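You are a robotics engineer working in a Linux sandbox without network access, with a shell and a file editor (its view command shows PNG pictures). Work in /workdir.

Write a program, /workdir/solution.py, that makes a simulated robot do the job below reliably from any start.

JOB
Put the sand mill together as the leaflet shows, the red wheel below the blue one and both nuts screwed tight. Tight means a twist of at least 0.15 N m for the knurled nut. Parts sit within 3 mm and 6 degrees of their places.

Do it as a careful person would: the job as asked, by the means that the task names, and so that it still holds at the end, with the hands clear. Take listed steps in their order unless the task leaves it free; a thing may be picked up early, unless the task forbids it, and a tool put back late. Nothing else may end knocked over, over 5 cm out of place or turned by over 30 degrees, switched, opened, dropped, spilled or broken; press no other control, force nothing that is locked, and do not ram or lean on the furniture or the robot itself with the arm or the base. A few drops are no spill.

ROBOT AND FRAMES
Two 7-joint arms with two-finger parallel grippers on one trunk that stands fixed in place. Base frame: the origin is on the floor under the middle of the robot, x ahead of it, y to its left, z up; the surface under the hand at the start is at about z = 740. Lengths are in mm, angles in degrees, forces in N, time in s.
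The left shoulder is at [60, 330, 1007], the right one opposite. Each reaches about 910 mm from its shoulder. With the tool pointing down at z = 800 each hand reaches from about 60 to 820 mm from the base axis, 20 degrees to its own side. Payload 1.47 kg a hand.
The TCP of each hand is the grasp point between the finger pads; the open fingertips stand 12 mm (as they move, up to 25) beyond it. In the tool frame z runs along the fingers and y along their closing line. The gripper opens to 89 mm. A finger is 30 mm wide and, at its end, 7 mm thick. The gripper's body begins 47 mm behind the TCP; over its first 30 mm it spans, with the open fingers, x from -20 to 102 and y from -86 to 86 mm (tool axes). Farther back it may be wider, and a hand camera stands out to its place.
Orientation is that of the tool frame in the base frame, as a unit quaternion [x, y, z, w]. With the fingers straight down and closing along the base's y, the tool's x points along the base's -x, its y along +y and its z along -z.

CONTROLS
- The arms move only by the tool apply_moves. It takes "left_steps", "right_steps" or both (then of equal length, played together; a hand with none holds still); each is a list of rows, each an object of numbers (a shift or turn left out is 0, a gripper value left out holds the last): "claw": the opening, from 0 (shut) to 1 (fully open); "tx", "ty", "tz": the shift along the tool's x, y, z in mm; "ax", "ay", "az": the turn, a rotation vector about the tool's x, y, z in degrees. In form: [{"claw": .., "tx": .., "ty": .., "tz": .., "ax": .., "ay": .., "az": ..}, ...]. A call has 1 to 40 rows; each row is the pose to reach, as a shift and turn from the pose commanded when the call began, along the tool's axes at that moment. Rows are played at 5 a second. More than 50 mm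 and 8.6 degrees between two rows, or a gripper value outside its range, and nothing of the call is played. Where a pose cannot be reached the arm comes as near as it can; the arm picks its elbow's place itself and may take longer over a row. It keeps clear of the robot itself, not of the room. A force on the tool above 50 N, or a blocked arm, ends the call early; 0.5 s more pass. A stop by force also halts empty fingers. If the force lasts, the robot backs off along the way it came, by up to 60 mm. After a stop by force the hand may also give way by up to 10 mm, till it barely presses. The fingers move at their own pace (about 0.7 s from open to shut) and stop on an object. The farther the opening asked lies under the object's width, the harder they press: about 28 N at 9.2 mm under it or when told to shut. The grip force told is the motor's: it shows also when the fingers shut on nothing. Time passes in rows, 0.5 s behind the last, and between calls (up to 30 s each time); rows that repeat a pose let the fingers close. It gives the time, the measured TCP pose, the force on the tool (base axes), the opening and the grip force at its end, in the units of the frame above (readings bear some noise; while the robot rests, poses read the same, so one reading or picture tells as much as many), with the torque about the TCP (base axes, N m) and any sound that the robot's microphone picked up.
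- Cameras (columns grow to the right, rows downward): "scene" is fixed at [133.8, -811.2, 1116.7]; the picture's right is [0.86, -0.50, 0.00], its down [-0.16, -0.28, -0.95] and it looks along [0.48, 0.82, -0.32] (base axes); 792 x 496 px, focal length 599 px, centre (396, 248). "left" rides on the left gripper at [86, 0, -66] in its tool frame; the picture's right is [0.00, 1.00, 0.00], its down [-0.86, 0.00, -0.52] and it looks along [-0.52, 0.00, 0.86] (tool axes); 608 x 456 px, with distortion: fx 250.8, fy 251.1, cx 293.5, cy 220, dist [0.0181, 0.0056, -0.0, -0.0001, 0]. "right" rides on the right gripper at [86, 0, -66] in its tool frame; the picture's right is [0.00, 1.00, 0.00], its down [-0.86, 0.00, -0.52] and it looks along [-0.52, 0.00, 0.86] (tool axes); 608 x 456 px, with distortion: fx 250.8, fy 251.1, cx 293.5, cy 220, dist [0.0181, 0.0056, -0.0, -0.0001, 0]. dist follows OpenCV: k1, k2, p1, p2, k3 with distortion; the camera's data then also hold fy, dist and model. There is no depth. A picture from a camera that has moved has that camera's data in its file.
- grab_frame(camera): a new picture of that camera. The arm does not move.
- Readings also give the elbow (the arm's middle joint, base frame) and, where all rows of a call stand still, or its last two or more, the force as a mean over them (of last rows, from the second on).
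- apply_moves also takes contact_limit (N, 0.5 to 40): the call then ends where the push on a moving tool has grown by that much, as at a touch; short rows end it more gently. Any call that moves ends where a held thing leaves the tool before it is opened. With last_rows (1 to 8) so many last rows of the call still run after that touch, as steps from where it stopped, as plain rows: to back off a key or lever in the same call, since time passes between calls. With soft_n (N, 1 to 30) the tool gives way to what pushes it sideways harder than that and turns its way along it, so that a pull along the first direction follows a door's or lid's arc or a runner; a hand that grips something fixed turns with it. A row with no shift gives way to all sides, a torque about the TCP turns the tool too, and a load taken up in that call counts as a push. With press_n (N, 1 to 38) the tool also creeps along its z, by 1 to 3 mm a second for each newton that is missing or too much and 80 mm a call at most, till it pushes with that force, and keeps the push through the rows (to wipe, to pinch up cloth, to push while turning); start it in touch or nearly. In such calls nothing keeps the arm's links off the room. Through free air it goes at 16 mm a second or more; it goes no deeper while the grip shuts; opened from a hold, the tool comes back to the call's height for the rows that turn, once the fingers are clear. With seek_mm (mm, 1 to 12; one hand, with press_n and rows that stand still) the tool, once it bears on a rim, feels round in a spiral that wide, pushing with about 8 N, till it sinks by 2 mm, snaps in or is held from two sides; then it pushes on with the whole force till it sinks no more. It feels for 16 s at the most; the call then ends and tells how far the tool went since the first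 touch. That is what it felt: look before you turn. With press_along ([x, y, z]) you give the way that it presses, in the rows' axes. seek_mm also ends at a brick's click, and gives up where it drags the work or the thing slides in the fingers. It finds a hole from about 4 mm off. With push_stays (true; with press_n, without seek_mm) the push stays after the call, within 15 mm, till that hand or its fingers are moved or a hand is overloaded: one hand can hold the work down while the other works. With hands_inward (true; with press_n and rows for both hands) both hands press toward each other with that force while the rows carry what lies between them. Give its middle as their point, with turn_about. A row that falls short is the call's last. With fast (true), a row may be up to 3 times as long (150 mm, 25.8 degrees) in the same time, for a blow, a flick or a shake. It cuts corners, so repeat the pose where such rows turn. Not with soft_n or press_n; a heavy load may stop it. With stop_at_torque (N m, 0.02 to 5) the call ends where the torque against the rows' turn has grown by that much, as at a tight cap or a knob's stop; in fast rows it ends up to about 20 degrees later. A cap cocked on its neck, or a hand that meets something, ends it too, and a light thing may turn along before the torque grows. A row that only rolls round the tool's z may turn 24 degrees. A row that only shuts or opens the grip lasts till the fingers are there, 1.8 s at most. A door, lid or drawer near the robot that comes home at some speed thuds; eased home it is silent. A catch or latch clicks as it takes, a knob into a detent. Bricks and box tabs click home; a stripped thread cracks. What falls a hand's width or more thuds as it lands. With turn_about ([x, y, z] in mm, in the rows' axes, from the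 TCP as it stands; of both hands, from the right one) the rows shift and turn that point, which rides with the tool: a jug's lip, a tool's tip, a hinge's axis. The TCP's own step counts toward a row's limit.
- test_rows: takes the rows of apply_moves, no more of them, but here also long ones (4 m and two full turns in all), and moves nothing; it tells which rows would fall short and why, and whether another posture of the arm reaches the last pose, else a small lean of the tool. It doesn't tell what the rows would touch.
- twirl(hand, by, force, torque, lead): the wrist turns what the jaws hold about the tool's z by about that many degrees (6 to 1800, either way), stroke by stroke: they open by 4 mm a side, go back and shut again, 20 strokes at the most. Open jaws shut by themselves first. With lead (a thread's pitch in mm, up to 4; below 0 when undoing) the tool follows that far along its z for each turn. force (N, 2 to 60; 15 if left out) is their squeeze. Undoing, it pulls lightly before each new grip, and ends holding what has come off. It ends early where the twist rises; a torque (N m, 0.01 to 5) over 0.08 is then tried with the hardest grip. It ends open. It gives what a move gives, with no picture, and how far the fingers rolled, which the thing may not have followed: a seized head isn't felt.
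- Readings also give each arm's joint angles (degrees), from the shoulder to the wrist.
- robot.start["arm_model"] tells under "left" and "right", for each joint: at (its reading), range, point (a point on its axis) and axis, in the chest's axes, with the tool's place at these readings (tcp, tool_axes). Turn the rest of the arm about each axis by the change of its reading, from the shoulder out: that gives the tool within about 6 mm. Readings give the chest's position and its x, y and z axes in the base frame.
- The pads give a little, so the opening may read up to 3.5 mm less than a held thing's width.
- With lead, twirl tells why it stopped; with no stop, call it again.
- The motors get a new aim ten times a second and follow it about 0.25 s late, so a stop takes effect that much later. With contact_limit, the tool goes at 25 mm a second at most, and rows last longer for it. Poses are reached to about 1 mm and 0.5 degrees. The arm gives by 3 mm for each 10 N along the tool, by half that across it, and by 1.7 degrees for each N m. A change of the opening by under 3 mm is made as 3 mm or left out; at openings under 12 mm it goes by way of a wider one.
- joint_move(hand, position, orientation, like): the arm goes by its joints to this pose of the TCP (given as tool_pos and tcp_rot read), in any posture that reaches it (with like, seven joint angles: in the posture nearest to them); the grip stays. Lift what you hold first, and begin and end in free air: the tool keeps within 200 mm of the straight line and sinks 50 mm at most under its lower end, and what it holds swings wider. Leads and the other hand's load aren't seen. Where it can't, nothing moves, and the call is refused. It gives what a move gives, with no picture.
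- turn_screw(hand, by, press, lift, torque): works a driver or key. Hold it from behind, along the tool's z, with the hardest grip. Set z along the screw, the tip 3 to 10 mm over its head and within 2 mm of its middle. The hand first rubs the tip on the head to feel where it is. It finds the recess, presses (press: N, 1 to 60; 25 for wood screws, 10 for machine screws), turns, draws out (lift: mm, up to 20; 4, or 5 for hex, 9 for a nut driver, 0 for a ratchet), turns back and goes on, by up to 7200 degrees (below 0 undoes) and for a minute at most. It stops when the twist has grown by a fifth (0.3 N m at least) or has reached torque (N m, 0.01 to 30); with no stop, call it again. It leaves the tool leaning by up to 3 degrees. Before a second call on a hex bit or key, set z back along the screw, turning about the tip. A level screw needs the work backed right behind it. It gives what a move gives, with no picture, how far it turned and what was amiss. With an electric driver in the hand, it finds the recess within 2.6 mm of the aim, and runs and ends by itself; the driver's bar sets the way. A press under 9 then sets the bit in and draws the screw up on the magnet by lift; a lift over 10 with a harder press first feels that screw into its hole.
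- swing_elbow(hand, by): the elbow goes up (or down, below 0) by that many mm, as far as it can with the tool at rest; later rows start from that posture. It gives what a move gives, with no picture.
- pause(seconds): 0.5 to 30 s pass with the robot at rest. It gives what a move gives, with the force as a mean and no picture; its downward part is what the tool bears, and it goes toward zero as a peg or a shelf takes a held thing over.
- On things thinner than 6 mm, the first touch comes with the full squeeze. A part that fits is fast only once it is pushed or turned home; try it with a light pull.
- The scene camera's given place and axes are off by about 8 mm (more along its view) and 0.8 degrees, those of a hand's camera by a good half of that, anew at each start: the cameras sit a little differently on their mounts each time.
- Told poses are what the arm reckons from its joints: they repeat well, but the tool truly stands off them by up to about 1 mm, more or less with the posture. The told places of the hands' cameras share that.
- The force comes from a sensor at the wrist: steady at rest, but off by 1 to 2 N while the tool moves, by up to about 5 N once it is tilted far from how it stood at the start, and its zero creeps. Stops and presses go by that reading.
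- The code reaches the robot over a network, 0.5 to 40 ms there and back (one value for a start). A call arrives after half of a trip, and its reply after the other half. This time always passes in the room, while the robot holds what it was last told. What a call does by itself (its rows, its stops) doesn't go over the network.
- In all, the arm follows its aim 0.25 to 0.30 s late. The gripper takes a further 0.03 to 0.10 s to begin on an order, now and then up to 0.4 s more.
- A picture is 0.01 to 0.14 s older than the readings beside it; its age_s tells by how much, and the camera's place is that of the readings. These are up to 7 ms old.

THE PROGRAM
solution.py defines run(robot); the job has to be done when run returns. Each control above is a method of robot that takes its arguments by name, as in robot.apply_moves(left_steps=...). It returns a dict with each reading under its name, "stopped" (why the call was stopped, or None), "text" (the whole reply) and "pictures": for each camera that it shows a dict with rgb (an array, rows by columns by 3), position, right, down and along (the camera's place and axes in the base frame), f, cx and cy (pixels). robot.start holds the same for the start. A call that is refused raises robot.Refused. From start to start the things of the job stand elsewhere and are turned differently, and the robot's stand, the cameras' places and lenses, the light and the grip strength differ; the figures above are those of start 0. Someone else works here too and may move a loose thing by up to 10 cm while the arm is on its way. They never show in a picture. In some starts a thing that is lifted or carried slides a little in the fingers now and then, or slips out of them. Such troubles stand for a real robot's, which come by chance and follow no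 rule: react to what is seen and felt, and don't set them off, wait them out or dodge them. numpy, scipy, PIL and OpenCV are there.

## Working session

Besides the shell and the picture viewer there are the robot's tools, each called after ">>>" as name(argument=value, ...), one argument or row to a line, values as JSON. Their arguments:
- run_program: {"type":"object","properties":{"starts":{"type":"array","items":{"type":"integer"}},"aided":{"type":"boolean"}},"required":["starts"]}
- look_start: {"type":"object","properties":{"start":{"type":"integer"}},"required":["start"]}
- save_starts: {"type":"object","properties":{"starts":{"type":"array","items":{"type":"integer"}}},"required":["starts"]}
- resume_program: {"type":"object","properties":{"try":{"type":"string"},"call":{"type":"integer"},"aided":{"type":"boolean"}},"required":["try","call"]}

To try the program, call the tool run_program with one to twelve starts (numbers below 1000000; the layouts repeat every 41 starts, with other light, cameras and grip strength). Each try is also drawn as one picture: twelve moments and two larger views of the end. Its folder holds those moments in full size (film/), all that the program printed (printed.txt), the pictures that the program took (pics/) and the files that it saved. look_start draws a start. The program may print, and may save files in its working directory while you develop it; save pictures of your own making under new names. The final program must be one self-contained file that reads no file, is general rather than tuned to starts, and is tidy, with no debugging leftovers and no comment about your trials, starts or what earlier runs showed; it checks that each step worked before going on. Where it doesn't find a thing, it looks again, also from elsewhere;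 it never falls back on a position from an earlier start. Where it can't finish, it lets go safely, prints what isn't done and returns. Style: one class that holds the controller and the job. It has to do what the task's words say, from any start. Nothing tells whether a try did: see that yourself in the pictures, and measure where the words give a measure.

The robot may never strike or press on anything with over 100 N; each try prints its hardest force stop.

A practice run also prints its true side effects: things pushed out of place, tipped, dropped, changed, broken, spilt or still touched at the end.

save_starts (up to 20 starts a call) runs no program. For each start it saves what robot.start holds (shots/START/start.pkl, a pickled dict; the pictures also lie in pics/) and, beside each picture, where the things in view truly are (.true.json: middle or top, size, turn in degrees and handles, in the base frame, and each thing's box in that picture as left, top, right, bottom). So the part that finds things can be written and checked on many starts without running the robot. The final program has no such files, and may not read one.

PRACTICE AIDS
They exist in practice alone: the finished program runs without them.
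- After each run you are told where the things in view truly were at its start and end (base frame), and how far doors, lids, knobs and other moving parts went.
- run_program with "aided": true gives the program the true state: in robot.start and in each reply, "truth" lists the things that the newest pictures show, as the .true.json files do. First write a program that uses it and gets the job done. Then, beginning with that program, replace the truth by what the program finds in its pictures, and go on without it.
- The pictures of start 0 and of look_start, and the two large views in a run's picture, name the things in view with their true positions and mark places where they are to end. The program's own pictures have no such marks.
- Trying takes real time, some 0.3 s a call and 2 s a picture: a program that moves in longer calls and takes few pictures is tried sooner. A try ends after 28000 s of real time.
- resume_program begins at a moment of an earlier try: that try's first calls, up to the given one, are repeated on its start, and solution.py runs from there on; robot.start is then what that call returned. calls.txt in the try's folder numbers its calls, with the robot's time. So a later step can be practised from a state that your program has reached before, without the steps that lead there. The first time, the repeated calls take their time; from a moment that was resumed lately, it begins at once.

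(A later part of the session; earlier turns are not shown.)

View /workdir/v/a.png

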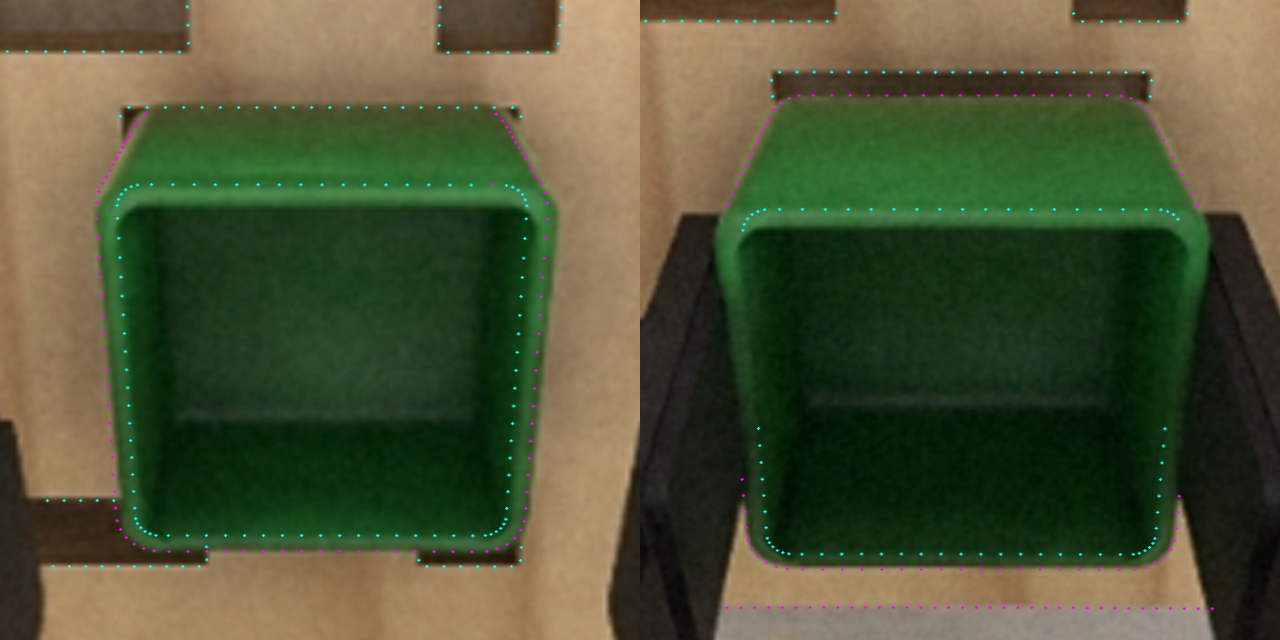

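```bash
cd /workdir && cat src/20_vision.py
```

```text
# ---------------------------------------------------------------- pictures

COLOURS = {  # hue from, hue to, least saturation
    "red": (338, 370, 0.35), "orange": (12, 30, 0.48), "yellow": (39, 62, 0.5), "green": (100, 156, 0.2),
    "teal": (158, 200, 0.2), "blue": (208, 241, 0.3), "purple": (243, 292, 0.2), "wood": (22, 44, 0.19)}
COARSE, FINE = (14, 8, 4), (3, 1.5, 1)  # how far from where it is expected an edge is sought, stage by stage


def make_view(picture, hand, place, opening, fix):
    """A hand's picture with its camera's pose and its colours, balanced on the grey that fills most of it."""
    rgb = picture["rgb"].astype(np.float32)
    smooth = cv2.GaussianBlur(rgb, (0, 0), 0.8)
    top, low = smooth.max(2), smooth.min(2)
    plain = (top > 0.55 * np.percentile(top, 80)) & (top - low < 0.22 * top)
    grey = np.median(smooth[plain], axis=0) if plain.sum() > 2000 else np.full(3, 170.0)
    tool = frame(place, MOUNT[:3, :3] @ [picture["right"], picture["down"], picture["along"]])
    view = Record(hand=hand, opening=opening, rgb=rgb, tool=tool, told=tool @ MOUNT, masks={},
                  hsv=cv2.cvtColor((smooth / grey).astype(np.float32), cv2.COLOR_RGB2HSV),
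                  focal=np.array([picture["f"], picture.get("fy", picture["f"])]),
                  middle=np.array([picture["cx"], picture["cy"]]), warp=np.array(picture.get("dist", (0, 0)))[:2])
    set_camera(view, fix)
    return view


def set_camera(view, fix):
    """Corrects the told pose of a view's camera, and marks the pixels that the gripper leaves free."""
    view.pose = view.told @ pose(fix[:3], fix[3:])
    view.free = np.ones(view.rgb.shape[:2], np.uint8)
    view.free[:4] = view.free[-4:] = view.free[:, :4] = view.free[:, -4:] = 0
    balls = gripper(view.opening)
    balls = balls[balls[:, 2] > -85]
    centres = put(view.tool, balls[:, :3])
    ahead = put(inv(view.pose), centres)[:, 2] > 2 * balls[:, 3]
    for centre, radius in zip(centres[ahead], balls[ahead, 3]):
        across = np.linalg.svd([centre - view.pose[:3, 3]])[2][1:]
        rim = project(view, centre + circle(radius + 1.0, count=10) @ across)
        cv2.fillConvexPoly(view.free, np.round(rim).astype(np.int32), 0)


def project(view, points, camera=None):
    p = put(inv(view.pose if camera is None else camera), points)
    flat = p[..., :2] / np.maximum(p[..., 2:], 0.01)
    r2 = np.minimum((flat ** 2).sum(-1, keepdims=True), 4)
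    return flat * (1 + view.warp[0] * r2 + view.warp[1] * r2 ** 2) * view.focal + view.middle


def rays(view, pixels):
    flat = seen = (np.asarray(pixels, float) - view.middle) / view.focal
    for _ in range(4):
        r2 = (flat ** 2).sum(-1, keepdims=True)
        flat = seen / (1 + view.warp[0] * r2 + view.warp[1] * r2 ** 2)
    return unit(np.concatenate([flat, np.ones_like(flat[..., :1])], -1) @ view.pose[:3, :3].T)


def at_height(view, pixels, z):
    way = rays(view, pixels)
    return view.pose[:3, 3] + way * (z - view.pose[2, 3]) / np.minimum(way[..., 2:], -1e-3)


def pick(image, pixels):
    """The values of an image at pixels; those outside it get its rim's."""
    cells = np.clip(pixels + 0.5, 0, np.array(image.shape[1::-1]) - 1).astype(int)
    return image[cells[..., 1], cells[..., 0]]


def in_picture(view, pixels):
    return pick(view.free, pixels) > 0


def mask_of(view, colours):
    if colours not in view.masks:
        hue, saturation, value = np.moveaxis(view.hsv, 2, 0)
        mask = (value < 0.58) & (saturation * value < 0.08) & ("black" in colours)
        for low, high, least in (COLOURS[name] for name in colours if name in COLOURS):
            mask |= ((hue - low) % 360 < high - low) & (saturation > least) & (saturation * value > 0.06)
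        view.masks[colours] = cv2.medianBlur(mask.astype(np.uint8), 3)
    return view.masks[colours]


def sample(image, pixels):
    """Interpolated values of an image at a two-dimensional array of pixels."""
    pixels = pixels.astype(np.float32)
    return cv2.remap(image, pixels[..., 0], pixels[..., 1], cv2.INTER_LINEAR, borderMode=cv2.BORDER_REPLICATE)


def contour(form, T, view, others=(), creases=True, stride=1):
    """The edge points of a shape that show in a view: own place, pixel, outward direction, weight, on the outline."""
    eye = put(inv(T), view.pose[:3, 3])
    e = form.edges
    facing = np.c_[np.sum(e[:, 6:9] * (eye - e[:, :3]), 1), np.sum(e[:, 9:12] * (eye - e[:, :3]), 1)] > 0
    e = e[(facing[:, 0] != facing[:, 1]) | (facing.all(1) & (e[:, 13] > 0) & creases)][::stride]
    e = e[in_picture(view, project(view, put(T, e[:, :3])))]
    points, sight = e[:, :3], unit(eye - e[:, :3])
    across = np.cross(e[:, 3:6], sight)
    weight = np.minimum(e[:, 12] * norm(across) / 2, 1)
    across = unit(across) * np.sign(np.sum(across * (e[:, 6:9] + e[:, 9:12]), 1))[:, None]
    own = [(form, EYE)]
    outline = ~blocked(eye, points + 0.9 * across, own, beyond=2 * form.radius)
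    shown = outline.copy()
    inner = np.flatnonzero(~outline & (e[:, 13] > 0) & creases)
    shown[inner] = ~blocked(eye, points[inner] + 0.5 * unit(e[inner, 6:9] + e[inner, 9:12]), own, beyond=-1)
    for side in (-1.5, 1.5):
        live = np.flatnonzero(shown)
        shown[live] = ~blocked(view.pose[:3, 3], put(T, points[live] + side * across[live]), others, beyond=-2.5)
    points, along, across = points[shown], e[shown, 3:6], across[shown]
    pixels = project(view, put(T, points))
    normal = unit(project(view, put(T, points + 0.1 * along)) - pixels)[:, ::-1] * [1, -1]
    normal *= np.sign(np.sum(normal * (project(view, put(T, points + 0.1 * across)) - pixels), 1))[:, None]
    return Record(points=points, pixels=pixels, normal=normal, weight=weight[shown], outline=outline[shown])


def mask_edges(mask, edge, reach):
    """How far outward of each edge point the mask ends, and whether it does within reach."""
    steps = np.arange(-reach - 2, reach + 2.5)
    line = sample(mask.astype(np.float32), edge.pixels[:, None] + steps[:, None] * edge.normal[:, None])
    fall = line[:, :-3] + line[:, 1:-2] - line[:, 2:-1] - line[:, 3:]
    middles = steps[1:-2] + 0.5
    at = np.argmax(np.where(fall > 1.1, fall - 1.5 * np.abs(middles) / reach, -9), 1)
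    return middles[at], fall[np.arange(len(at)), at] > 1.1


def colour_edges(view, edge, reach):
    """How far outward of each edge point the colour changes most, and whether it does so clearly."""
    steps = np.arange(-reach - 3, reach + 3.1, 0.5)
    line = edge.pixels[:, None] + steps[:, None] * edge.normal[:, None]
    side = edge.normal[:, None, ::-1] * [1, -1]
    colours = sum(sample(view.rgb, line + k * side) for k in (-1, 0, 1)) / 3
    shade = 0.8 * edge.outline  # along an outline, hue tells more than brightness
    colours -= shade[:, None, None] * colours.mean(2, keepdims=True)
    change = norm(gaussian_filter1d(colours, 1.6, axis=1, order=1))[:, 5:-5]
    steps = steps[5:-5]
    peak = (change[:, 1:-1] >= change[:, :-2]) & (change[:, 1:-1] > change[:, 2:])
    at = 1 + np.argmax(change[:, 1:-1] * peak * np.exp(-0.5 * (steps[1:-1] / reach) ** 2), 1)
    before, top, after = (change[np.arange(len(at)), at + k] for k in (-1, 0, 1))
    offset = steps[at] + 0.25 * (after - before) / np.maximum(2 * top - before - after, 1e-3)
    return offset, peak.any(1) & (top > 2 * (1 - shade))


def match(kind, T, view, others, stage):
    """Pairs a part's edge points with edges of a picture: by its colour's mask in a coarse stage, else by the sharpest one."""
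    coarse = stage > FINE[0]
    edge = contour(kind.form, T, view, others, creases=not coarse, stride=1 + coarse)
    reach = max(stage * view.focal[0] / norm(middle_of(kind, T) - view.pose[:3, 3]), 3 if coarse else 1.3 + stage / 3)
    offset, found = np.zeros(0), np.zeros(0, bool)
    if len(edge.points):
        offset, found = mask_edges(mask_of(view, kind.colours), edge, reach) if coarse else colour_edges(view, edge, reach)
    total = edge.weight.sum()
    worth = min(1, 40 / max(total, 1))  # the errors of one picture's many points go together
    return Record(points=edge.points[found], normal=edge.normal[found], goal=(edge.pixels + offset[:, None] * edge.normal)[found],
                  outline=edge.outline[found, None], total=total,
                  terms=np.c_[edge.weight[found], np.tile((reach / 4, worth), (found.sum(), 1))])


def fit(sights, spread, stages, x=None):
    """Finds the numbers x, each expected within its spread of zero, that lay models onto their pictures.

    sights(x) lists, for each picture: kind of part, its pose, view, the camera's pose, the things that may hide it.
    Blur makes an outline seem a little wider or narrower, which is allowed for.
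    Returns x and the share of the edge points that were met.
    """
    x = np.zeros(len(spread)) if x is None else x
    for stage in stages:
        matches = [match(kind, T, variant(view, pose=camera), others, stage) for kind, T, view, camera, others in sights(x)]
        weight, scale, worth = np.vstack([m.terms for m in matches] + [np.zeros((0, 3))]).T
        if weight.sum() < 4:
            return x, 0.0

        def misses(x):
            return np.concatenate([np.sum((project(view, put(T, m.points), camera) - m.goal) * m.normal, 1)
                                   for (_, T, view, camera, _), m in zip(sights(x), matches)])

        miss = misses(x)
        slopes = np.column_stack([(misses(x + step) - miss) / 0.01 for step in 0.01 * np.eye(len(x))]
                                 + [block_diag(*(m.outline for m in matches))])
        firmness = np.r_[spread, np.full(len(matches), 0.6)] ** -2.0
        change, pull = np.zeros(len(firmness)), firmness * np.r_[x, np.zeros(len(matches))]
        for _ in range(8):
            trust = worth * weight / (1 + ((miss + slopes @ change) / scale) ** 2) / (2 * scale) ** 2
            change = -np.linalg.solve(slopes.T * trust @ slopes + np.diag(firmness), slopes.T * trust @ miss + pull)
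        x = x + change[:len(x)]
    return x, weight[np.abs(miss + slopes @ change) < np.maximum(1.0, 1.5 * scale)].sum() / sum(m.total for m in matches)


FLAT = (30, 30, 1e-3, 1e-3, 1e-3, 20)  # the spreads of a thing that slides on the table,
NEAR = (30, 30, 0.4, 0.5, 0.5, 20)  # of one whose rest is known,
LOOSE = (15, 15, 8, 6, 6, 15)  # of one that may lie anyhow,
GRIPPED = (1.5, 0.8, 0.5, 0.3, 0.6, 0.3)  # of one between the pads, in the tool's axes,
SLID = (6, 0.8, 6, 0.6, 10, 0.6)  # of one that has slid there,
SEATED = (0.7, 0.7, 0.3, 0.6, 0.6, 0.6)  # and of one that has some play in its seat
UNUSUAL = 0.85  # the credit of a pose that isn't the part's usual rest


def middle_of(kind, T):
    return put(T, kind.form.centre)


def refine(kind, T, views, others, spread, stages=COARSE + FINE, pivot=None):
    """The pose near T in which a part fits its pictures best, and the share of its edges that are then met."""
    pivot = pose(middle_of(kind, T)) if pivot is None else pivot

    def sights(x):
        moved = nudged(T, x, pivot)
        return [(kind, moved, view, view.pose, others) for view in views]

    x, share = fit(sights, spread, stages)
    return nudged(T, x, pivot), share


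def follow(kind, T, views, others, spread, wide, pivot=None, shifts=(0,)):
    """Like refine, for a part that is most likely still at T, but may be within the spread `wide` of one of the shifts."""
    stayed = moved = refine(kind, T, views, others, spread, FINE, pivot)
    if stayed[1] < 0.85:
        moved = best(refine(kind, shifted(T, shift), views, others, wide, stages, pivot)
                     for shift in shifts for stages in (FINE, COARSE + FINE))
    log("   follow", stayed[1], moved[1], (moved[0] - T)[:3, 3])  # dev
    return moved if moved[1] > stayed[1] + 0.1 else stayed


def settle(kind, T, views, others):
    """Like refine, for a part that lies anyhow: it is taken to rest on the table unless the pictures tell otherwise."""
    T, share = refine(kind, T, views, others, LOOSE)
    up = T[2, :3]
    for rest in kind.rests:
        own = np.r_[unit(up[:2]) * norm(rest[2, :2]), rest[2, 2]] if kind.round else rest[2, :3]
        tilt = angle_between(own, up)
        level = nudged(T, np.r_[0, 0, 0, unit(np.cross(T[:3, :3] @ own, UP)) * tilt], pose(middle_of(kind, T)))
        drop = level[2, 3] - TABLE - rest[2, 3]
        if tilt < 15 and abs(drop) < 4:
            level, met = refine(kind, shifted(level, -drop * UP), views, others, FLAT, FINE)
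            if met > share - 0.07:
                return level, met
    return T, share


def right_way_up(T, view):
    """A nut's pose, turned over if a slanting view shows the other end on top: the wall of its collar is dark."""
    face = put(T, (0, 0, 13 if T[2, 2] > 0 else 3))
    sight = view.pose[:3, 3] - face
    if abs(T[2, 2]) < 0.95 or angle_between(sight, UP) < 25:
        return T
    ways = spun(range(-40, 41, 10))[:, :3, :3] @ unit(sight * LEVEL)
    wall, beside = sample(view.rgb, project(view, face + np.array([7.2 * ways + 1.5 * UP, 10 * ways]))).mean((1, 2))
    log("  collar", wall / beside, angle_between(sight, UP))  # dev
    return T if (wall < 0.9 * beside) == (T[2, 2] < 0) else T @ pose((0, 0, 13), (0, 180, 0))


def footing(kind, T, others):
    """How well a pose rests on something, neither in the air nor sunk into the table or another thing: 1 at best."""
    if np.mean(clearance(put(T, kind.form.core), others) < -0.5) > 0.25:
        return 0.0
    points = put(T, kind.form.edges[::3, :3])
    gap = min(max(clearance(points, others).min(), 0), points[:, 2].min() - TABLE)
    return 1.0 if kind.level else np.clip(1.2 - abs(gap) / 8, 0.5, 1)


def showing(kind, T, views, others, count=4, least=0.15):
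    """The views that show a part best, and at least that share of it."""
    points = put(T, kind.form.core)
    seen = np.array([np.mean(in_picture(view, project(view, points)) & ~blocked(view.pose[:3, 3], points, others, -3, 2.5))
                     for view in views])
    worth = (seen > least) * seen ** 2 / [norm(points.mean(0) - view.pose[:3, 3]) for view in views]
    return [views[k] for k in np.argsort(-worth)[:count] if worth[k] > 0.15 * worth.max()]


def likeness(kind, poses, views, others):
    """For each pose, how well the part's colour fills its outline in the views and ends there: 1 at best."""
    ways = circle(1, count=12).T
    score, weight = np.zeros(len(poses)), np.full(len(poses), 0.2)
    points = placed(kind.form.core, poses)
    for view in views:
        pixels = project(view, points)
        middle = pixels.mean(1, keepdims=True)
        rim = np.take_along_axis(pixels, ((pixels - middle) @ ways).argmax(1)[..., None], 1)
        ring = middle + 1.55 * (rim - middle) + 1.5 * ways.T
        seen = in_picture(view, pixels) & ~blocked(view.pose[:3, 3], points[0], others, -3, 2.5).all()
        mask = mask_of(view, kind.colours[:1])
        score += (pick(mask, pixels) * seen).mean(1) - (pick(mask, ring) * in_picture(view, ring)).mean(1) * seen.mean(1)
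        weight += seen.mean(1)
    return score / weight


def blots(kind, views, others, heights, count=3):
    """The likeliest places for the middle of a part, at one of these heights: where its colour shows in all views."""
    grid = np.stack(np.meshgrid(np.arange(230, 980, 5.0), np.arange(-680, 680, 5.0), heights, indexing="ij"), -1)
    coloured, seen = np.zeros(grid.shape[:3]), np.full(grid.shape[:3], 0.4)
    for view in views:
        pixels = project(view, grid)
        free = in_picture(view, pixels) & (norm(grid - view.pose[:3, 3]) < 650)
        coloured += pick(mask_of(view, kind.colours[:1]), pixels) * free
        seen += free
    share = coloured / seen * (clearance(grid.reshape(-1, 3), others, 4.0) > 3).reshape(seen.shape)
    size = np.array([1, 1, 0]) * kind.form.radius / 5
    share = gaussian_filter(share, 0.4 * size) - gaussian_filter(share, 1.1 * size)
    peaks = (share >= maximum_filter(share, (5, 5, 9))) & (share > 0.06)
    places = grid[peaks][np.argsort(-share[peaks])]
    borne = np.minimum(clearance(places, others, 150.0), places[:, 2] - TABLE) < kind.form.radius + 20
    return places[borne][:count]


def resting(kind, views, others, support):
    """Guesses at a part that is at rest at about this height: likeness, pose, and how usual that is."""
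    steps = 6.0 * np.arange(-int(kind.form.radius / 22), int(kind.form.radius / 22) + 1)
    shifts = np.array([(x, y, 0) for x in steps for y in steps])
    gap = min(35, kind.period / kind.ways / 2)
    for rest in kind.rests:
        turns = np.arange(0, kind.period, 360 if kind.round and abs(rest[2, 2]) > 0.99 else 10)
        yaws = np.repeat(turns, len(shifts))
        for place in blots(kind, views, others, [support + middle_of(kind, rest)[2]]):
            poses = shifted(np.repeat(spun(turns) @ rest, len(shifts), 0), np.tile(shifts, (len(turns), 1)) + (*place[:2], support))
            score = likeness(kind, poses, views, others)
            for _ in range(kind.ways):
                k = score.argmax()
                yield score[k], poses[k], 1.0 if rest is kind.rests[0] else UNUSUAL
                score[np.abs((yaws - yaws[k] + kind.period / 2) % kind.period - kind.period / 2) < gap] = -1


def tumbled(kind, views, others, count=2000):
    """Guesses at a part that may lie anyhow, at any height."""
    for place in blots(kind, views, others, TABLE + np.arange(8, 260, 10)):
        turns = Rotation.random(count).as_matrix()
        poses = np.tile(EYE, (count, 1, 1))
        poses[:, :3, :3] = turns
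        poses[:, :3, 3] = np.random.normal(place, kind.form.radius / 12, (count, 3)) - turns @ kind.form.core.mean(0)
        score = likeness(kind, poses, views, others)
        for _ in range(16):
            k = score.argmax()
            yield score[k], poses[k], UNUSUAL
            score[np.einsum("nij,tij->nt", turns, turns[k] @ kind.twins[:, :3, :3]).max(1) > 2.8] = -1


def sureness(kind, T, share, views, others):
    return share * np.clip(1.5 * likeness(kind, T[None], views, others)[0], 0, 1)


def judge(kind, T, views, others, usual=UNUSUAL):
    """Follows up a guess at a part. Returns its pose and how sure that is."""
    near = showing(kind, T, views, others)
    if not near:
        return None, 0.0
    T, share = refine(kind, T, near, others, FLAT) if kind.level else settle(kind, T, near, others)
    sure = usual * footing(kind, T, others) * sureness(kind, T, share, near, others)
    log("    guess", p6(T), round(share, 2), round(sure, 2))  # dev
    return T, sure


def search(kind, views, others, support):
    """Seeks a part that is at rest at about this height or, with none, lies anyhow. Returns what judge does."""
    guesses = resting(kind, views, others, support) if support else tumbled(kind, views, others)
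    guesses = sorted(guesses, key=lambda guess: -guess[0])[:6 if support else 24]
    return best([(None, 0.0)] + [judge(kind, T, views, others, usual) for score, T, usual in guesses
                                 if score > max(0.15, guesses[0][0] - 0.25)])


def calibrate(things, views, fix, stages):
    """Finds how a camera sits on its mount, from its views of the fingers and of level things (pairs of kind and pose).

    Returns the mount's correction as six numbers, the things' poses and the share of their edges that are met.
    """
    def poses(x):
        return [T @ pose((dx, dy, 0), (0, 0, yaw)) for (_, T), (dx, dy, yaw) in zip(things, x[6:].reshape(-1, 3))]

    def sights(x):
        mount, moved = pose(x[:3], x[3:6]), poses(x)
        return ([(fingers(), view.tool, view, view.told @ mount, []) for view in bare]
                + [(things[k][0], moved[k], view, view.told @ mount, others[k]) for k, view in pairs])

    bare = [variant(view, free=np.ones_like(view.free)) for view in views if view.opening > FULLY_OPEN - 1]
    others = [[(other.form, T) for other, T in things if other is not kind] for kind, _ in things]
    pairs = [(k, view) for k, (kind, T) in enumerate(things) for view in showing(kind, T, views, others[k], 9)]
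    x, share = fit(sights, [8, 8, 12, 0.6, 0.6, 0.6] + [20, 20, 10] * len(things), stages, np.r_[fix, np.zeros(3 * len(things))])
    return (x[:6], poses(x)), share


def landmarks(views):
    """Points in space that two of the views show alike."""
    sift, marks, points = cv2.SIFT_create(contrastThreshold=0.02), [], [np.zeros((0, 3))]
    for view in views:
        grey = np.clip(view.rgb.mean(2) * 170 / np.percentile(view.rgb, 80), 0, 255).astype(np.uint8)
        keys, looks = sift.detectAndCompute(grey, view.free)
        if keys:
            marks.append((view.pose[:3, 3], rays(view, [key.pt for key in keys]), unit(looks)))
    for (a, u, these), (b, v, those) in combinations(marks, 2):
        alike = these @ those.T
        partner = alike.argmax(1)
        mutual = (alike.max(1) > 0.85) & (alike.argmax(0)[partner] == np.arange(len(partner)))
        u, v = u[mutual], v[partner[mutual]]
        across = np.cross(u, v)
        depth = np.sum(np.cross(b - a, v) * across, 1) / np.maximum(norm(across), 0.01) ** 2
        met = (np.abs(unit(across) @ (b - a)) < 2) & (norm(across) > 0.15) & (depth > 50) & (depth < 900)
        points.append(a + u[met] * depth[met, None])
    return np.vstack(points)


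def find_leaflet(views, others):
    """The leaflet, a sheet that leans back by 30 degrees, as a wedge and its pose; None if it doesn't show."""
    points = landmarks(views)
    points = points[(points[:, 2] > TABLE + 8) & (points[:, 2] < TABLE + 280) & (clearance(points, others) > 10)]
    feet = np.arange(400, 1100, 3.0)
    sheet, most = None, 60
    for T in spun(np.arange(-50, 50.1, 1)):
        p = put(inv(T), points)
        foot = p[:, 0] - (p[:, 2] - TABLE) * np.tan(np.radians(30))
        counts = np.convolve(np.histogram(foot, feet)[0], (1, 2, 1), "same")
        if counts.max() > most:
            at, most = feet[counts.argmax()] + 1.5, counts.max()
            ends = np.percentile(p[np.abs(foot - at) < 5, 1], (1, 99))
            sheet, half = T @ pose((at, ends.mean(), TABLE)), 215 + max(395 - np.ptp(ends), 0) / 2
    if sheet is None:
        return None
    return shape(solid([[(-4, 0), (200, 0), (200, 270), (152, 270)]], (-half, half), rot_x(90))), sheet
```

```bash
cd /workdir && cat dev/lib.py && cat dev/placed.py && cat dev/devrun.py
```

```text
import sys,pickle,glob,time,json,os
sys.path.insert(0,'/workdir/dev'); sys.path.insert(0,'/workdir')
for _f in sorted(glob.glob('/workdir/src/*.py')): exec(compile(open(_f).read(),_f,'exec'))
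np.set_printoptions(precision=2,suppress=True,linewidth=200)
def draw(view,items,sc=3,crop=None,size=None,others=()):
    es=[contour(f,T,view,others) for f,T in items]
    if crop is None:
        P=np.vstack([e.pixels for e in es]+[project(view,put(items[0][1],items[0][0].centre))[None]]); c=(P.min(0)+P.max(0))/2; h=max(np.ptp(P,axis=0).max()/2+10,20)
        crop=(c[0]-h,c[1]-h,c[0]+h,c[1]+h)
    if size: sc=size/(crop[2]-crop[0])
    M=np.array([[sc,0,-crop[0]*sc],[0,sc,-crop[1]*sc]])
    im=cv2.warpAffine(np.clip(view.rgb,0,255).astype(np.uint8),M,(int(round((crop[2]-crop[0])*sc)),int(round((crop[3]-crop[1])*sc))),flags=cv2.INTER_CUBIC)
    for e in es:
        for p,o in zip(e.pixels,e.outline): cv2.circle(im,tuple(np.round((p-crop[:2])*sc*8).astype(int)),9,(255,0,255) if o else (0,255,255),-1,cv2.LINE_AA,3)
    return im
def tile(ims,out,cols=3):
    w=max(i.shape[1] for i in ims);h=max(i.shape[0] for i in ims); o=np.zeros((h*((len(ims)+cols-1)//cols),w*cols,3),np.uint8)
    for k,m in enumerate(ims): o[(k//cols)*h:(k//cols)*h+m.shape[0],(k%cols)*w:(k%cols)*w+m.shape[1]]=m
    cv2.imwrite(out,o[...,::-1])

def load(run):
    d=pickle.load(open(f'/workdir/runs/{run}/dev.pkl','rb')); V=[]
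    files=sorted(f for f in glob.glob(f'/workdir/runs/{run}/pics/*.png') if not os.path.basename(f).startswith('000'))
    bycall={int(os.path.basename(f).split('_')[0]):f for f in files}
    d['files']=[bycall.get(p['call']) for p in d['pics']] if all(p['call'] in bycall for p in d['pics']) else files[-len(d['pics']):]
    def view(i,fix=None):
        p=d['pics'][i]; v=make_view(dict(p['meta'],rgb=cv2.imread(d['files'][i])[...,::-1]),p['hand'],p['tool'][:3,3],p['opening'],p['fix'] if fix is None else fix); v.n=i; return v
    d['view']=view
    return d

VERB=os.environ.get('V')
def log(*a):
    if VERB: print(*a)
def p6(T): return np.r_[T[:3,3],turn_of(T)]
import sys,glob,re,collections,numpy as np
S=collections.defaultdict(list)
for p in sys.argv[1:]:
  for d in sorted(glob.glob(f'/workdir/runs/{p}_*')):
    for l in open(d+'/log.txt'):
        m=re.match(r'  placed (.*?) \[(.*)\] (\S+) (\S+)',l)
        if m: S[m[1].split()[0]].append((np.linalg.norm([float(x) for x in m[2].split()]),float(m[3]),float(m[4]),d.split('/')[-1]))
for n,L in S.items():
    A=np.array([l[:3] for l in L]); print(n,len(L),'shift',np.percentile(A[:,0],(50,90,100)).round(1),'turn',np.percentile(A[:,1],(50,90,100)).round(1),'share',np.percentile(A[:,2],(0,10,50)).round(2),[(round(a,1),b,c,r[2:]) for a,b,c,r in L if a>1.6 or b>2.5 or c<0.55])

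# ================= dev helpers
import pickle as _pickle, time as _time, traceback as _tb
np.set_printoptions(precision=2, suppress=True, linewidth=220)
import copy as _copy
def _cp(h): return h and dict(name=h.name, hand=h.hand, tool=h.hold.tool.copy(), width=h.hold.width)
_LOG = []
_PICS = []
def log(*a):
    _LOG.append(" ".join(str(round(x, 2)) if isinstance(x, float) else str(x) for x in a))
def p6(T):
    return np.r_[T[:3, 3], turn_of(T)]
def log_call(s, control, a):
    s.ncall = getattr(s, "ncall", 0) + 1
    h = a.get("hand") or ("right" if "right_steps" in a else "left")
    st = s.state
    opts = {k: v for k, v in a.items() if k not in ("left_steps", "right_steps", "hand", "position", "orientation", "like")}
    log(f"  #{s.ncall} {st['time_s']}s cpu{_time.process_time():.0f} {control} {h[0]} n{len(a.get(h + '_steps', ()))} {opts or ''} pos{st[h + '_tool_pos']} q{np.round(st[h + '_joint angles']).astype(int).tolist()}",
        f"F{st[h + '_ft_force']} M{st[h + '_ft_torque']} w{st[h + '_grip_width']}/{st[h + '_finger_force']}", st["stopped"] or "")
    extra = [l for l in st["text"].split("\n") if not l.startswith(("left_", "right_", "time_s", "chest", "left joints allow", "right joints allow"))]
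    if extra: log("     TEXT", extra)
_SNAP = {}
def snap(s):
    _SNAP[s.ncall] = _copy.deepcopy(dict(poses=s.poses, seated=s.seated, held=s.held, fix=s.fix, aim=s.aim, ground=s.ground, state={k: v for k, v in s.state.items() if k != "pictures"}))
def restore(s, run, call):
    d = _pickle.load(open(f"/workdir/runs/{run}/dev.pkl", "rb"))
    vars(s).update(d["snap"][call]); s.fixtures = d["fixtures"]; s.ncall = call
def log_miss(s, h):
    snap(s)
    D = s.tool(h) @ inv(s.aim[h])
    _LOG[-1] += f" miss{(s.tool(h) - s.aim[h])[:3, 3]}{turn_of(D)}"
def log_view(s, picture, view):
    s.ncall = getattr(s, "ncall", 0) + 1
    snap(s); view.n = len(_PICS); view.call = s.ncall
    meta = {k: v for k, v in picture.items() if k != "rgb"}
    _PICS.append(dict(meta=meta, hand=view.hand, opening=view.opening, fix=s.fix[view.hand], call=s.ncall, aim=s.aim[view.hand].copy(), tool=s.tool(view.hand),
                      poses=dict(s.poses), seated=list(s.seated), held=_cp(s.held)))
    log(f"  #{s.ncall} look {view.hand} v{view.n} view-aim", (view.tool - s.aim[view.hand])[:3, 3], turn_of(view.tool @ inv(s.aim[view.hand])))
def dev_main(mill):
    mill.build()
RESUME = None
def run(robot):
    if RESUME:
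        robot.start.update({k: v for k, v in _pickle.load(open(f"/workdir/runs/{RESUME[0]}/dev.pkl", "rb"))["start"].items() if k not in robot.start})
    mill = SandMill(robot)
    if RESUME: restore(mill, *RESUME)
    try:
        dev_main(mill)
    except BaseException:
        log(_tb.format_exc()); print(_tb.format_exc()[-600:])
    finally:
        open("log.txt", "w").write("\n".join(_LOG) + "\n")
        _pickle.dump(dict(pics=_PICS, start={k: v for k, v in robot.start.items() if k != "pictures"}, fix=mill.fix,
                          poses=mill.poses, snap=_SNAP, fixtures=mill.fixtures), open("dev.pkl", "wb"))
        print("t", mill.state["time_s"], "cpu", round(_time.process_time()), "pics", len(_PICS))
```

```bash
cd /workdir && cat src/10_geom.py src/15_arm.py
```

```text
"""Puts the sand mill together as its leaflet shows.

Lengths are in mm and angles in degrees. A pose is a 4 x 4 matrix. The mill's own frame has its origin
in the middle of the base's top, x along the axles, y from the low end of the sides to the tall one.
"""
from functools import lru_cache, partial
from itertools import combinations
from types import SimpleNamespace as Record

import cv2
import numpy as np
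from scipy.linalg import block_diag
from scipy.ndimage import gaussian_filter, gaussian_filter1d, maximum_filter
from scipy.sparse.csgraph import dijkstra
from scipy.spatial.transform import Rotation

HANDS = ("left", "right")
TABLE = 740.0
EYE = np.eye(4)
UP = np.array([0.0, 0.0, 1.0])
LEVEL = 1 - UP


def variant(record, **changes):
    return Record(**{**vars(record), **changes})


def best(pairs):
    """Of pairs of a thing and its worth, the worthiest."""
    return max(pairs, key=lambda pair: pair[1])


# ---------------------------------------------------------------- poses

def pose(place=(0, 0, 0), turn=(0, 0, 0)):
    """The pose with this origin, turned by this rotation vector."""
    T = np.eye(4)
    T[:3, :3] = Rotation.from_rotvec(np.array(turn, float), degrees=True).as_matrix()
    T[:3, 3] = place
    return T


def frame(place, axes):
    """The pose with this origin and these three axes."""
    return pose(place, Rotation.from_matrix(np.transpose(axes)).as_rotvec(degrees=True))


def rot_x(angle):
    return pose(turn=(angle, 0, 0))


def rot_y(angle):
    return pose(turn=(0, angle, 0))


def rot_z(angle):
    return pose(turn=(0, 0, angle))


def spun(angles):
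    return np.array([rot_z(angle) for angle in angles])


def inv(T):
    return np.linalg.inv(T)


def put(T, points):
    return np.asarray(points, float) @ T[:3, :3].T + T[:3, 3]


def shifted(T, by):
    """T moved by a vector of the outer frame."""
    T = T.copy()
    T[..., :3, 3] += by
    return T


def raised(T, by):
    return shifted(T, by * UP)


def turn_of(T):
    return Rotation.from_matrix(T[..., :3, :3]).as_rotvec(degrees=True)


def yaw_of(T):
    return np.degrees(np.arctan2(T[1, 0], T[0, 0]))


def norm(v):
    return np.linalg.norm(v, axis=-1)


def unit(v):
    return v / np.maximum(norm(v), 1e-9)[..., None]


def angle_between(a, b):
    return np.degrees(np.arccos(np.clip(np.sum(unit(a) * unit(b), -1), -1, 1)))


def apart(A, B):
    """The distance or the angle between two poses, whichever is the greater number."""
    return max(norm((A - B)[:3, 3]), norm(turn_of(inv(A) @ B)))


def nudged(T, x, pivot):
    """T shifted by x[:3] along the axes of the frame `pivot` and turned by x[3:] about them."""
    return pivot @ pose(x[:3], x[3:]) @ inv(pivot) @ T


def backed(T, by):
    """A tool's pose drawn back along its fingers."""
    return T @ pose((0, 0, -by))


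# ---------------------------------------------------------------- shapes

GRAIN = 0.25
FIELD_RIM = 25.0


def oblong(width, length, corner=0.0, at=(0, 0)):
    """Outline of a rectangle with round corners."""
    arc = np.radians(np.linspace(0, 90, 7) if corner else [0.0])
    points = [np.c_[sx * (width / 2 - corner) + corner * np.cos(arc + k * np.pi / 2),
                    sy * (length / 2 - corner) + corner * np.sin(arc + k * np.pi / 2)]
              for k, (sx, sy) in enumerate(((1, 1), (-1, 1), (-1, -1), (1, -1)))]
    return np.vstack(points) + at


def circle(radius, at=(0, 0), count=24):
    angles = np.arange(count) * 2 * np.pi / count
    return radius * np.c_[np.cos(angles), np.sin(angles)] + at


def edge_samples(a, b, left, right, crease):
    """Points along the edges a-b: place, direction, normals of the two faces, length, whether it is a drawn crease."""
    length = norm(b - a)
    count = np.maximum(1, np.round(length / 2.5)).astype(int) * (length > 1e-6)
    k = np.repeat(np.arange(len(a)), count)
    share = (np.arange(len(k)) - np.repeat(np.cumsum(count) - count, count) + 0.5) / count[k]
    left, right = np.broadcast_to(left, a.shape), np.broadcast_to(right, a.shape)
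    return np.c_[a[k] + (b - a)[k] * share[:, None], unit(b - a)[k], left[k], right[k],
                 length[k] / count[k], np.full(len(k), crease)]


def solid(loops, span=None, at=EYE, creases=(), rounded=False):
    """A prism of the loops (outline, then holes) over the heights `span`; with no span, the loop turned about z.

    `creases` names the prism's ends (0, 1) whose edges show in a picture wherever they are in sight;
    those of a `rounded` outline don't.
    """
    edges = []
    loops = [np.array(loop, float) for loop in loops]
    for index, loop in enumerate(loops):
        if (cv2.contourArea(loop.astype(np.float32), True) > 0) != (index == 0):
            loop = loop[::-1]
        ahead = np.roll(loop, -1, 0)
        out = unit((ahead - loop)[:, ::-1] * [1, -1])
        if span:
            lift = lambda flat, z: np.c_[flat, np.full(len(flat), z)]
            for end, z in enumerate(span):
                sharp = end in creases and (index > 0 or not rounded)
                edges.append(edge_samples(lift(loop, z), lift(ahead, z), lift(out, 0), UP * (2 * end - 1), sharp))
            edges.append(edge_samples(lift(loop, span[0]), lift(loop, span[1]), lift(out, 0), lift(np.roll(out, 1, 0), 0), False))
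        else:
            step = 2 * np.pi / (48 if loop[:, 0].max() > 10 else 20)
            spin = lambda flat, a: np.c_[flat[:, 0] * np.cos(a), flat[:, 0] * np.sin(a), flat[:, 1]]
            off_axis = (loop[:, 0] + ahead[:, 0]) > 0
            for a in np.arange(0, 2 * np.pi - 1e-6, step):
                edges.append(edge_samples(spin(loop, a), spin(loop, a + step), spin(out, a + step / 2),
                                          spin(np.roll(out, 1, 0), a + step / 2), False))
                edges.append(edge_samples(spin(loop[off_axis], a), spin(ahead[off_axis], a), spin(out[off_axis], a - step / 2),
                                          spin(out[off_axis], a + step / 2), False))
    edges = np.vstack(edges)
    edges[:, :3] = put(at, edges[:, :3])
    edges[:, 3:12] = (edges[:, 3:12].reshape(-1, 3) @ at[:3, :3].T).reshape(-1, 9)
    if not span:
        loops.append(loops[0] * [-1, 1])
    corner = np.vstack(loops).min(0) - FIELD_RIM
    grain = max(GRAIN, np.ptp(np.vstack(loops), axis=0).max() / 800)
    inside = np.zeros(((np.vstack(loops).max(0) + FIELD_RIM - corner) / grain).astype(int)[::-1], np.uint8)
    for index, loop in enumerate(loops):
        cv2.fillPoly(inside, [np.round((loop - corner) / grain * 16).astype(np.int32)], int(index == 0 or not span), shift=4)
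    field = grain * (cv2.distanceTransform(1 - inside, cv2.DIST_L2, 5) - cv2.distanceTransform(inside, cv2.DIST_L2, 5) + inside)
    return Record(edges=edges, back=inv(at), span=span, field=field, corner=corner, grain=grain)


def turned(*profile, at=EYE):
    """The solid that a line of points (radius, height), from the axis back to it, sweeps about z."""
    return solid([profile], at=at)


def block(low, high, at=EYE):
    (x0, y0, z0), (x1, y1, z1) = low, high
    return solid([[(x0, y0), (x1, y0), (x1, y1), (x0, y1)]], (z0, z1), at)


def thinned(points, spacing):
    return points[np.unique(np.round(points / spacing), axis=0, return_index=True)[1]]


def shape(*solids):
    edges = np.vstack([s.edges for s in solids])
    centre = (edges[:, :3].min(0) + edges[:, :3].max(0)) / 2
    radius = norm(edges[:, :3] - centre).max()
    core = np.vstack([0.8 * s.edges[:, :3] + 0.2 * s.edges[:, :3].mean(0) for s in solids])
    return Record(solids=solids, edges=edges, centre=centre, radius=radius,
                  cloud=thinned(edges[:, :3], 6), core=thinned(core, radius / 4))


def distance(form, points):
    """Signed distance from points of its own frame to a shape."""
    nearest = np.full(points.shape[:-1], np.inf)
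    for s in form.solids:
        p = put(s.back, points)
        flat = p[..., :2] if s.span else np.stack([np.hypot(p[..., 0], p[..., 1]), p[..., 2]], -1)
        cell = (flat - s.corner) / s.grain
        kept = np.clip(cell, 0, np.array(s.field.shape[::-1]) - 1)
        index = (kept + 0.5).astype(int)
        d = s.field[index[..., 1], index[..., 0]] + np.abs(cell - kept).max(-1) * s.grain
        if s.span:
            h = np.maximum(s.span[0] - p[..., 2], p[..., 2] - s.span[1])
            d = np.where((d > 0) & (h > 0), np.hypot(d, h), np.maximum(d, h))
        nearest = np.minimum(nearest, d)
    return nearest


def clearance(points, things, limit=20.0):
    """Distance of each point from the nearest of the things, pairs of shape and pose, up to `limit`."""
    nearest = np.full(len(points), limit)
    for form, T in things:
        near = norm(points - put(T, form.centre)) < form.radius + limit
        if near.any():
            nearest[near] = np.minimum(nearest[near], distance(form, put(inv(T), points[near])))
    return nearest


def blocked(eye, points, things, beyond=0.0, step=1.2):
    """Whether the sight line to each point, carried on by `beyond`, runs through one of the things."""
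    hit = np.zeros(len(points), bool)
    way, far = unit(points - eye), norm(points - eye) + beyond
    for form, T in things:
        centre = put(T, form.centre) - eye
        middle = way @ centre
        half = np.sqrt(np.maximum(form.radius ** 2 - centre @ centre + middle ** 2, 0))
        depth, end = np.maximum(middle - half, 25), np.minimum(middle + half, far)
        back = inv(T)
        live = np.flatnonzero((depth < end) & ~hit)
        while len(live):
            d = distance(form, put(back, eye + way[live] * depth[live, None]))
            hit[live[d < -0.1]] = True
            depth[live] += np.maximum(d, step)
            live = live[(d >= -0.1) & (depth[live] < end[live])]
    return hit


# ---------------------------------------------------------------- the arms

FULLY_OPEN = 88.8
PADS = 30  # so many of the gripper's balls are its pads
DOWN = rot_y(180)
MOUNT = pose((86.4, 0, -66.2)) @ rot_y(-31.14) @ rot_z(90)  # a hand's camera in its tool frame


def make_arm(start, hand):
    model = start["arm_model"][hand]
    chest = frame(start["chest position"], start["chest axes"])
    points, axes = put(chest, model["point"]), unit(np.array(model["axis"]) @ chest[:3, :3].T)
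    twists = np.zeros((7, 4, 4))
    twists[:, :3, :3] = np.cross(np.eye(3), axes[:, None])
    twists[:, :3, 3] = np.cross(points, axes)
    arm = Record(at=np.array(model["at"]), limits=np.array(model["range"]).T, points=points, axes=axes, twists=twists,
                 tool=chest @ frame(model["tcp"], model["tool_axes"]), side=np.sign(points[0, 1]))
    joints = forward(arm, np.outer(np.arange(180.0), np.arange(7) == 3))[1]
    arm.span = norm(joints[:, 4] - points[0]).max()
    return arm


def forward(arm, q):
    """For rows of joint angles: the tool's poses, and a point and the direction of each joint's axis."""
    angles = np.radians(q - arm.at)[..., None, None]
    T, points, axes = np.broadcast_to(EYE, (len(q), 4, 4)), [], []
    for k, twist in enumerate(arm.twists):
        axes.append(T[:, :3, :3] @ arm.axes[k])
        points.append(T[:, :3, :3] @ arm.points[k] + T[:, :3, 3])
        T = T @ (EYE + np.sin(angles[:, k]) * twist + (1 - np.cos(angles[:, k])) * (twist @ twist))
    return T @ arm.tool, np.stack(points, 1), np.stack(axes, 1)


def posture(arm, goals, swivel):
    """Joint angles for tool poses, with the third joint at `swivel`, and how strained each is (infinite if out of reach)."""
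    place, way = goals[:, :3, 3], goals[:, :3, 2]
    out = place - 220 * way - arm.points[0]
    q = np.tile([0.0, 20, 0, 100, 0, 70, 0], (len(goals), 1))
    q[:, 0] = np.degrees(np.arctan2(out[:, 1], out[:, 0])) * arm.axes[0, 2]
    q[:, 2] = swivel
    free = [0, 1, 3, 4, 5]
    live = np.flatnonzero(norm(out) < arm.span + 110)
    for _ in range(30):
        T, points, axes = forward(arm, q[live])
        miss = np.c_[(place[live] - T[:, :3, 3]) / 300, way[live] - T[:, :3, 2]]
        slopes = np.concatenate([np.cross(axes, T[:, None, :3, 3] - points) / 300, np.cross(axes, T[:, None, :3, 2])], 2)[:, free]
        step = np.linalg.solve(slopes @ slopes.transpose(0, 2, 1) + 1e-3 * np.eye(5), slopes @ miss[..., None])[..., 0]
        size = np.abs(step).max(1, initial=1e-9)
        q[live[:, None], free] += np.degrees(step) * np.minimum(1, 0.4 / size)[:, None]
        q[live] = np.clip(q[live], arm.limits[0] + 4, arm.limits[1] - 4)
        live = live[size > 3e-4]
    T, points, axes = forward(arm, q)
    q[:, 6] = np.degrees(np.arctan2(np.sum(np.cross(T[:, :3, 0], goals[:, :3, 0]) * axes[:, 6], 1),
                                    np.sum(T[:, :3, 0] * goals[:, :3, 0], 1)))
    slack = arm.span - norm(points[:, 4] - arm.points[0])
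    reached = (norm(place - T[:, :3, 3]) + 300 * norm(way - T[:, :3, 2]) < 1) & (slack > 8) & (np.abs(q[:, 6]) < 171)
    strain = sum(np.maximum(excess, 0) ** 2 for excess in (
        1 - slack / 45, (q[:, 0] - 58) / 12, (np.abs(q[:, 6]) - 145) / 25, (np.abs(q[:, 4]) - 60) / 60, (25 - q[:, 5]) / 15, (35 - q[:, 3]) / 20))
    return q, np.where(reached & (q[:, 0] < 74) & (q[:, 5] > 8), strain, np.inf)


def inverse(arm, goals):
    """The arm's postures for tool poses: with the elbow upright, or swung aside where that spares the wrist its stop."""
    q, strain = posture(arm, goals, 0)
    tight = np.flatnonzero(np.abs(q[:, 6]) > 162)
    for swivel in (-45, 45) if len(tight) else ():
        other, load = posture(arm, goals[tight], swivel)
        better = load + 0.3 < strain[tight]
        q[tight[better]], strain[tight[better]] = other[better], load[better] + 0.3
    return q, strain


def fingertip(opening):
    """How far beyond the TCP the fingertips stand."""
    return np.sqrt(55 ** 2 - (opening / 2 - 8.9) ** 2) - 30


def beads(xs, line, radius, spacing):
    """Balls (x, y, z, radius) along a line of points (y, z), once for each x."""
    line = np.array(line, float)
    points = np.vstack([np.linspace(a, b, int(np.ceil(norm(b - a) / spacing)) + 1) for a, b in zip(line, line[1:])])
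    return np.array([(x, y, z, radius) for x in xs for y, z in points])


@lru_cache
def gripper(opening):
    """Balls that cover the gripper with its camera and wrist, in the tool frame; the pads come first."""
    y, tip = opening / 2, fingertip(opening)
    knuckle = np.array([y + 26, tip - 61])
    link = knuckle - (35, -91)
    bulge = knuckle - 0.17 * link + 0.28 * link[::-1] * (1, -1)
    finger = [beads(np.linspace(-11.5, 11.5, 5), [(y + 3.5, tip - 3.5), (y + 3.5, tip - 14)], 3.5, 5.5),
              beads(np.linspace(-9.5, 9.5, 4), [(y + 6, tip - 20), (y + 6, tip - 33)], 6, 7),
              beads((-8, 0, 8), [(y + 10, tip - 45), (20, -76)], 8, 11),
              beads((-6, 6), [(y + 10, tip - 45), knuckle, bulge, (35, -91)], 10, 12)]
    both = [np.vstack([balls, balls * (1, -1, 1, 1)]) for balls in finger]
    body = [beads((-9, 5, 19), [(-36, -60), (36, -60)], 14, 15), beads((-6, 12), [(-30, -80), (30, -80)], 22, 20),
            beads((0,), [(-18, -105), (18, -105), (18, -135), (-18, -135)], 36, 20), beads((-38,), [(0, -96), (0, -110)], 21, 14),
            beads((0,), [(0, -160), (0, -260)], 46, 25), [(93, 0, -77, 22), (72, 0, -97, 14), (52, 0, -112, 14)]]
    return np.vstack(both + body)


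@lru_cache
def fingers():
    """The ends of the open fingers as a hand's camera sees them, in the tool frame."""
    profile = np.array([(44.4, -29), (44.4, 10.5), (46, 10.85), (52.1, 10.85), (52.1, -6), (53.2, -6), (53.2, -29)])
    form = shape(*(solid([profile * (side, 1)], (-14, 15), rot_z(90) @ rot_x(90)) for side in (-1, 1)))
    form.edges = form.edges[form.edges[:, 2] > -21]
    return Record(colours=("black",), form=form)


def placed(balls, poses):
    """The middles of balls of a frame, at each of that frame's poses."""
    return balls[:, :3] @ poses[:, :3, :3].transpose(0, 2, 1) + poses[:, None, :3, 3]


def line(a, b, reach=30.0, swing=7.0):
    """Poses from a (left out) to b, evenly and no farther apart than that."""
    turn = turn_of(inv(a) @ b)
    count = int(max(norm(b[:3, 3] - a[:3, 3]) / reach, norm(turn) / swing)) + 1
    shares = np.arange(1, count + 1) / count
    return np.array([shifted(a @ pose(turn=share * turn), share * (b - a)[:3, 3]) for share in shares])


def sweep(arm, a, b):
    """Joint angles on the even way from a to b, at which the tool stands some 15 mm apart."""
    corners = placed(np.array([(0, 0, 180), (100, 0, -70)]), forward(arm, np.linspace(a, b, 9))[0])
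    return np.linspace(a, b, int(8 * norm(np.diff(corners, axis=0)).max() / 15) + 2)


def room(arm, q, balls, obstacles):
    """For rows of joint angles, how far each ball of the tool and of the forearm stays from the obstacles and the table."""
    T, joints, _ = forward(arm, q)
    forearm = joints[:, 4, None] + np.linspace(0, 0.6, 5)[:, None] * (joints[:, 3, None] - joints[:, 4, None])
    middles = np.concatenate([placed(balls, T), forearm], 1)
    gaps = clearance(middles.reshape(-1, 3), obstacles, 80.0).reshape(middles.shape[:2])
    return np.minimum(gaps, middles[..., 2] - TABLE) - np.r_[balls[:, 3], np.full(5, 55)]
```

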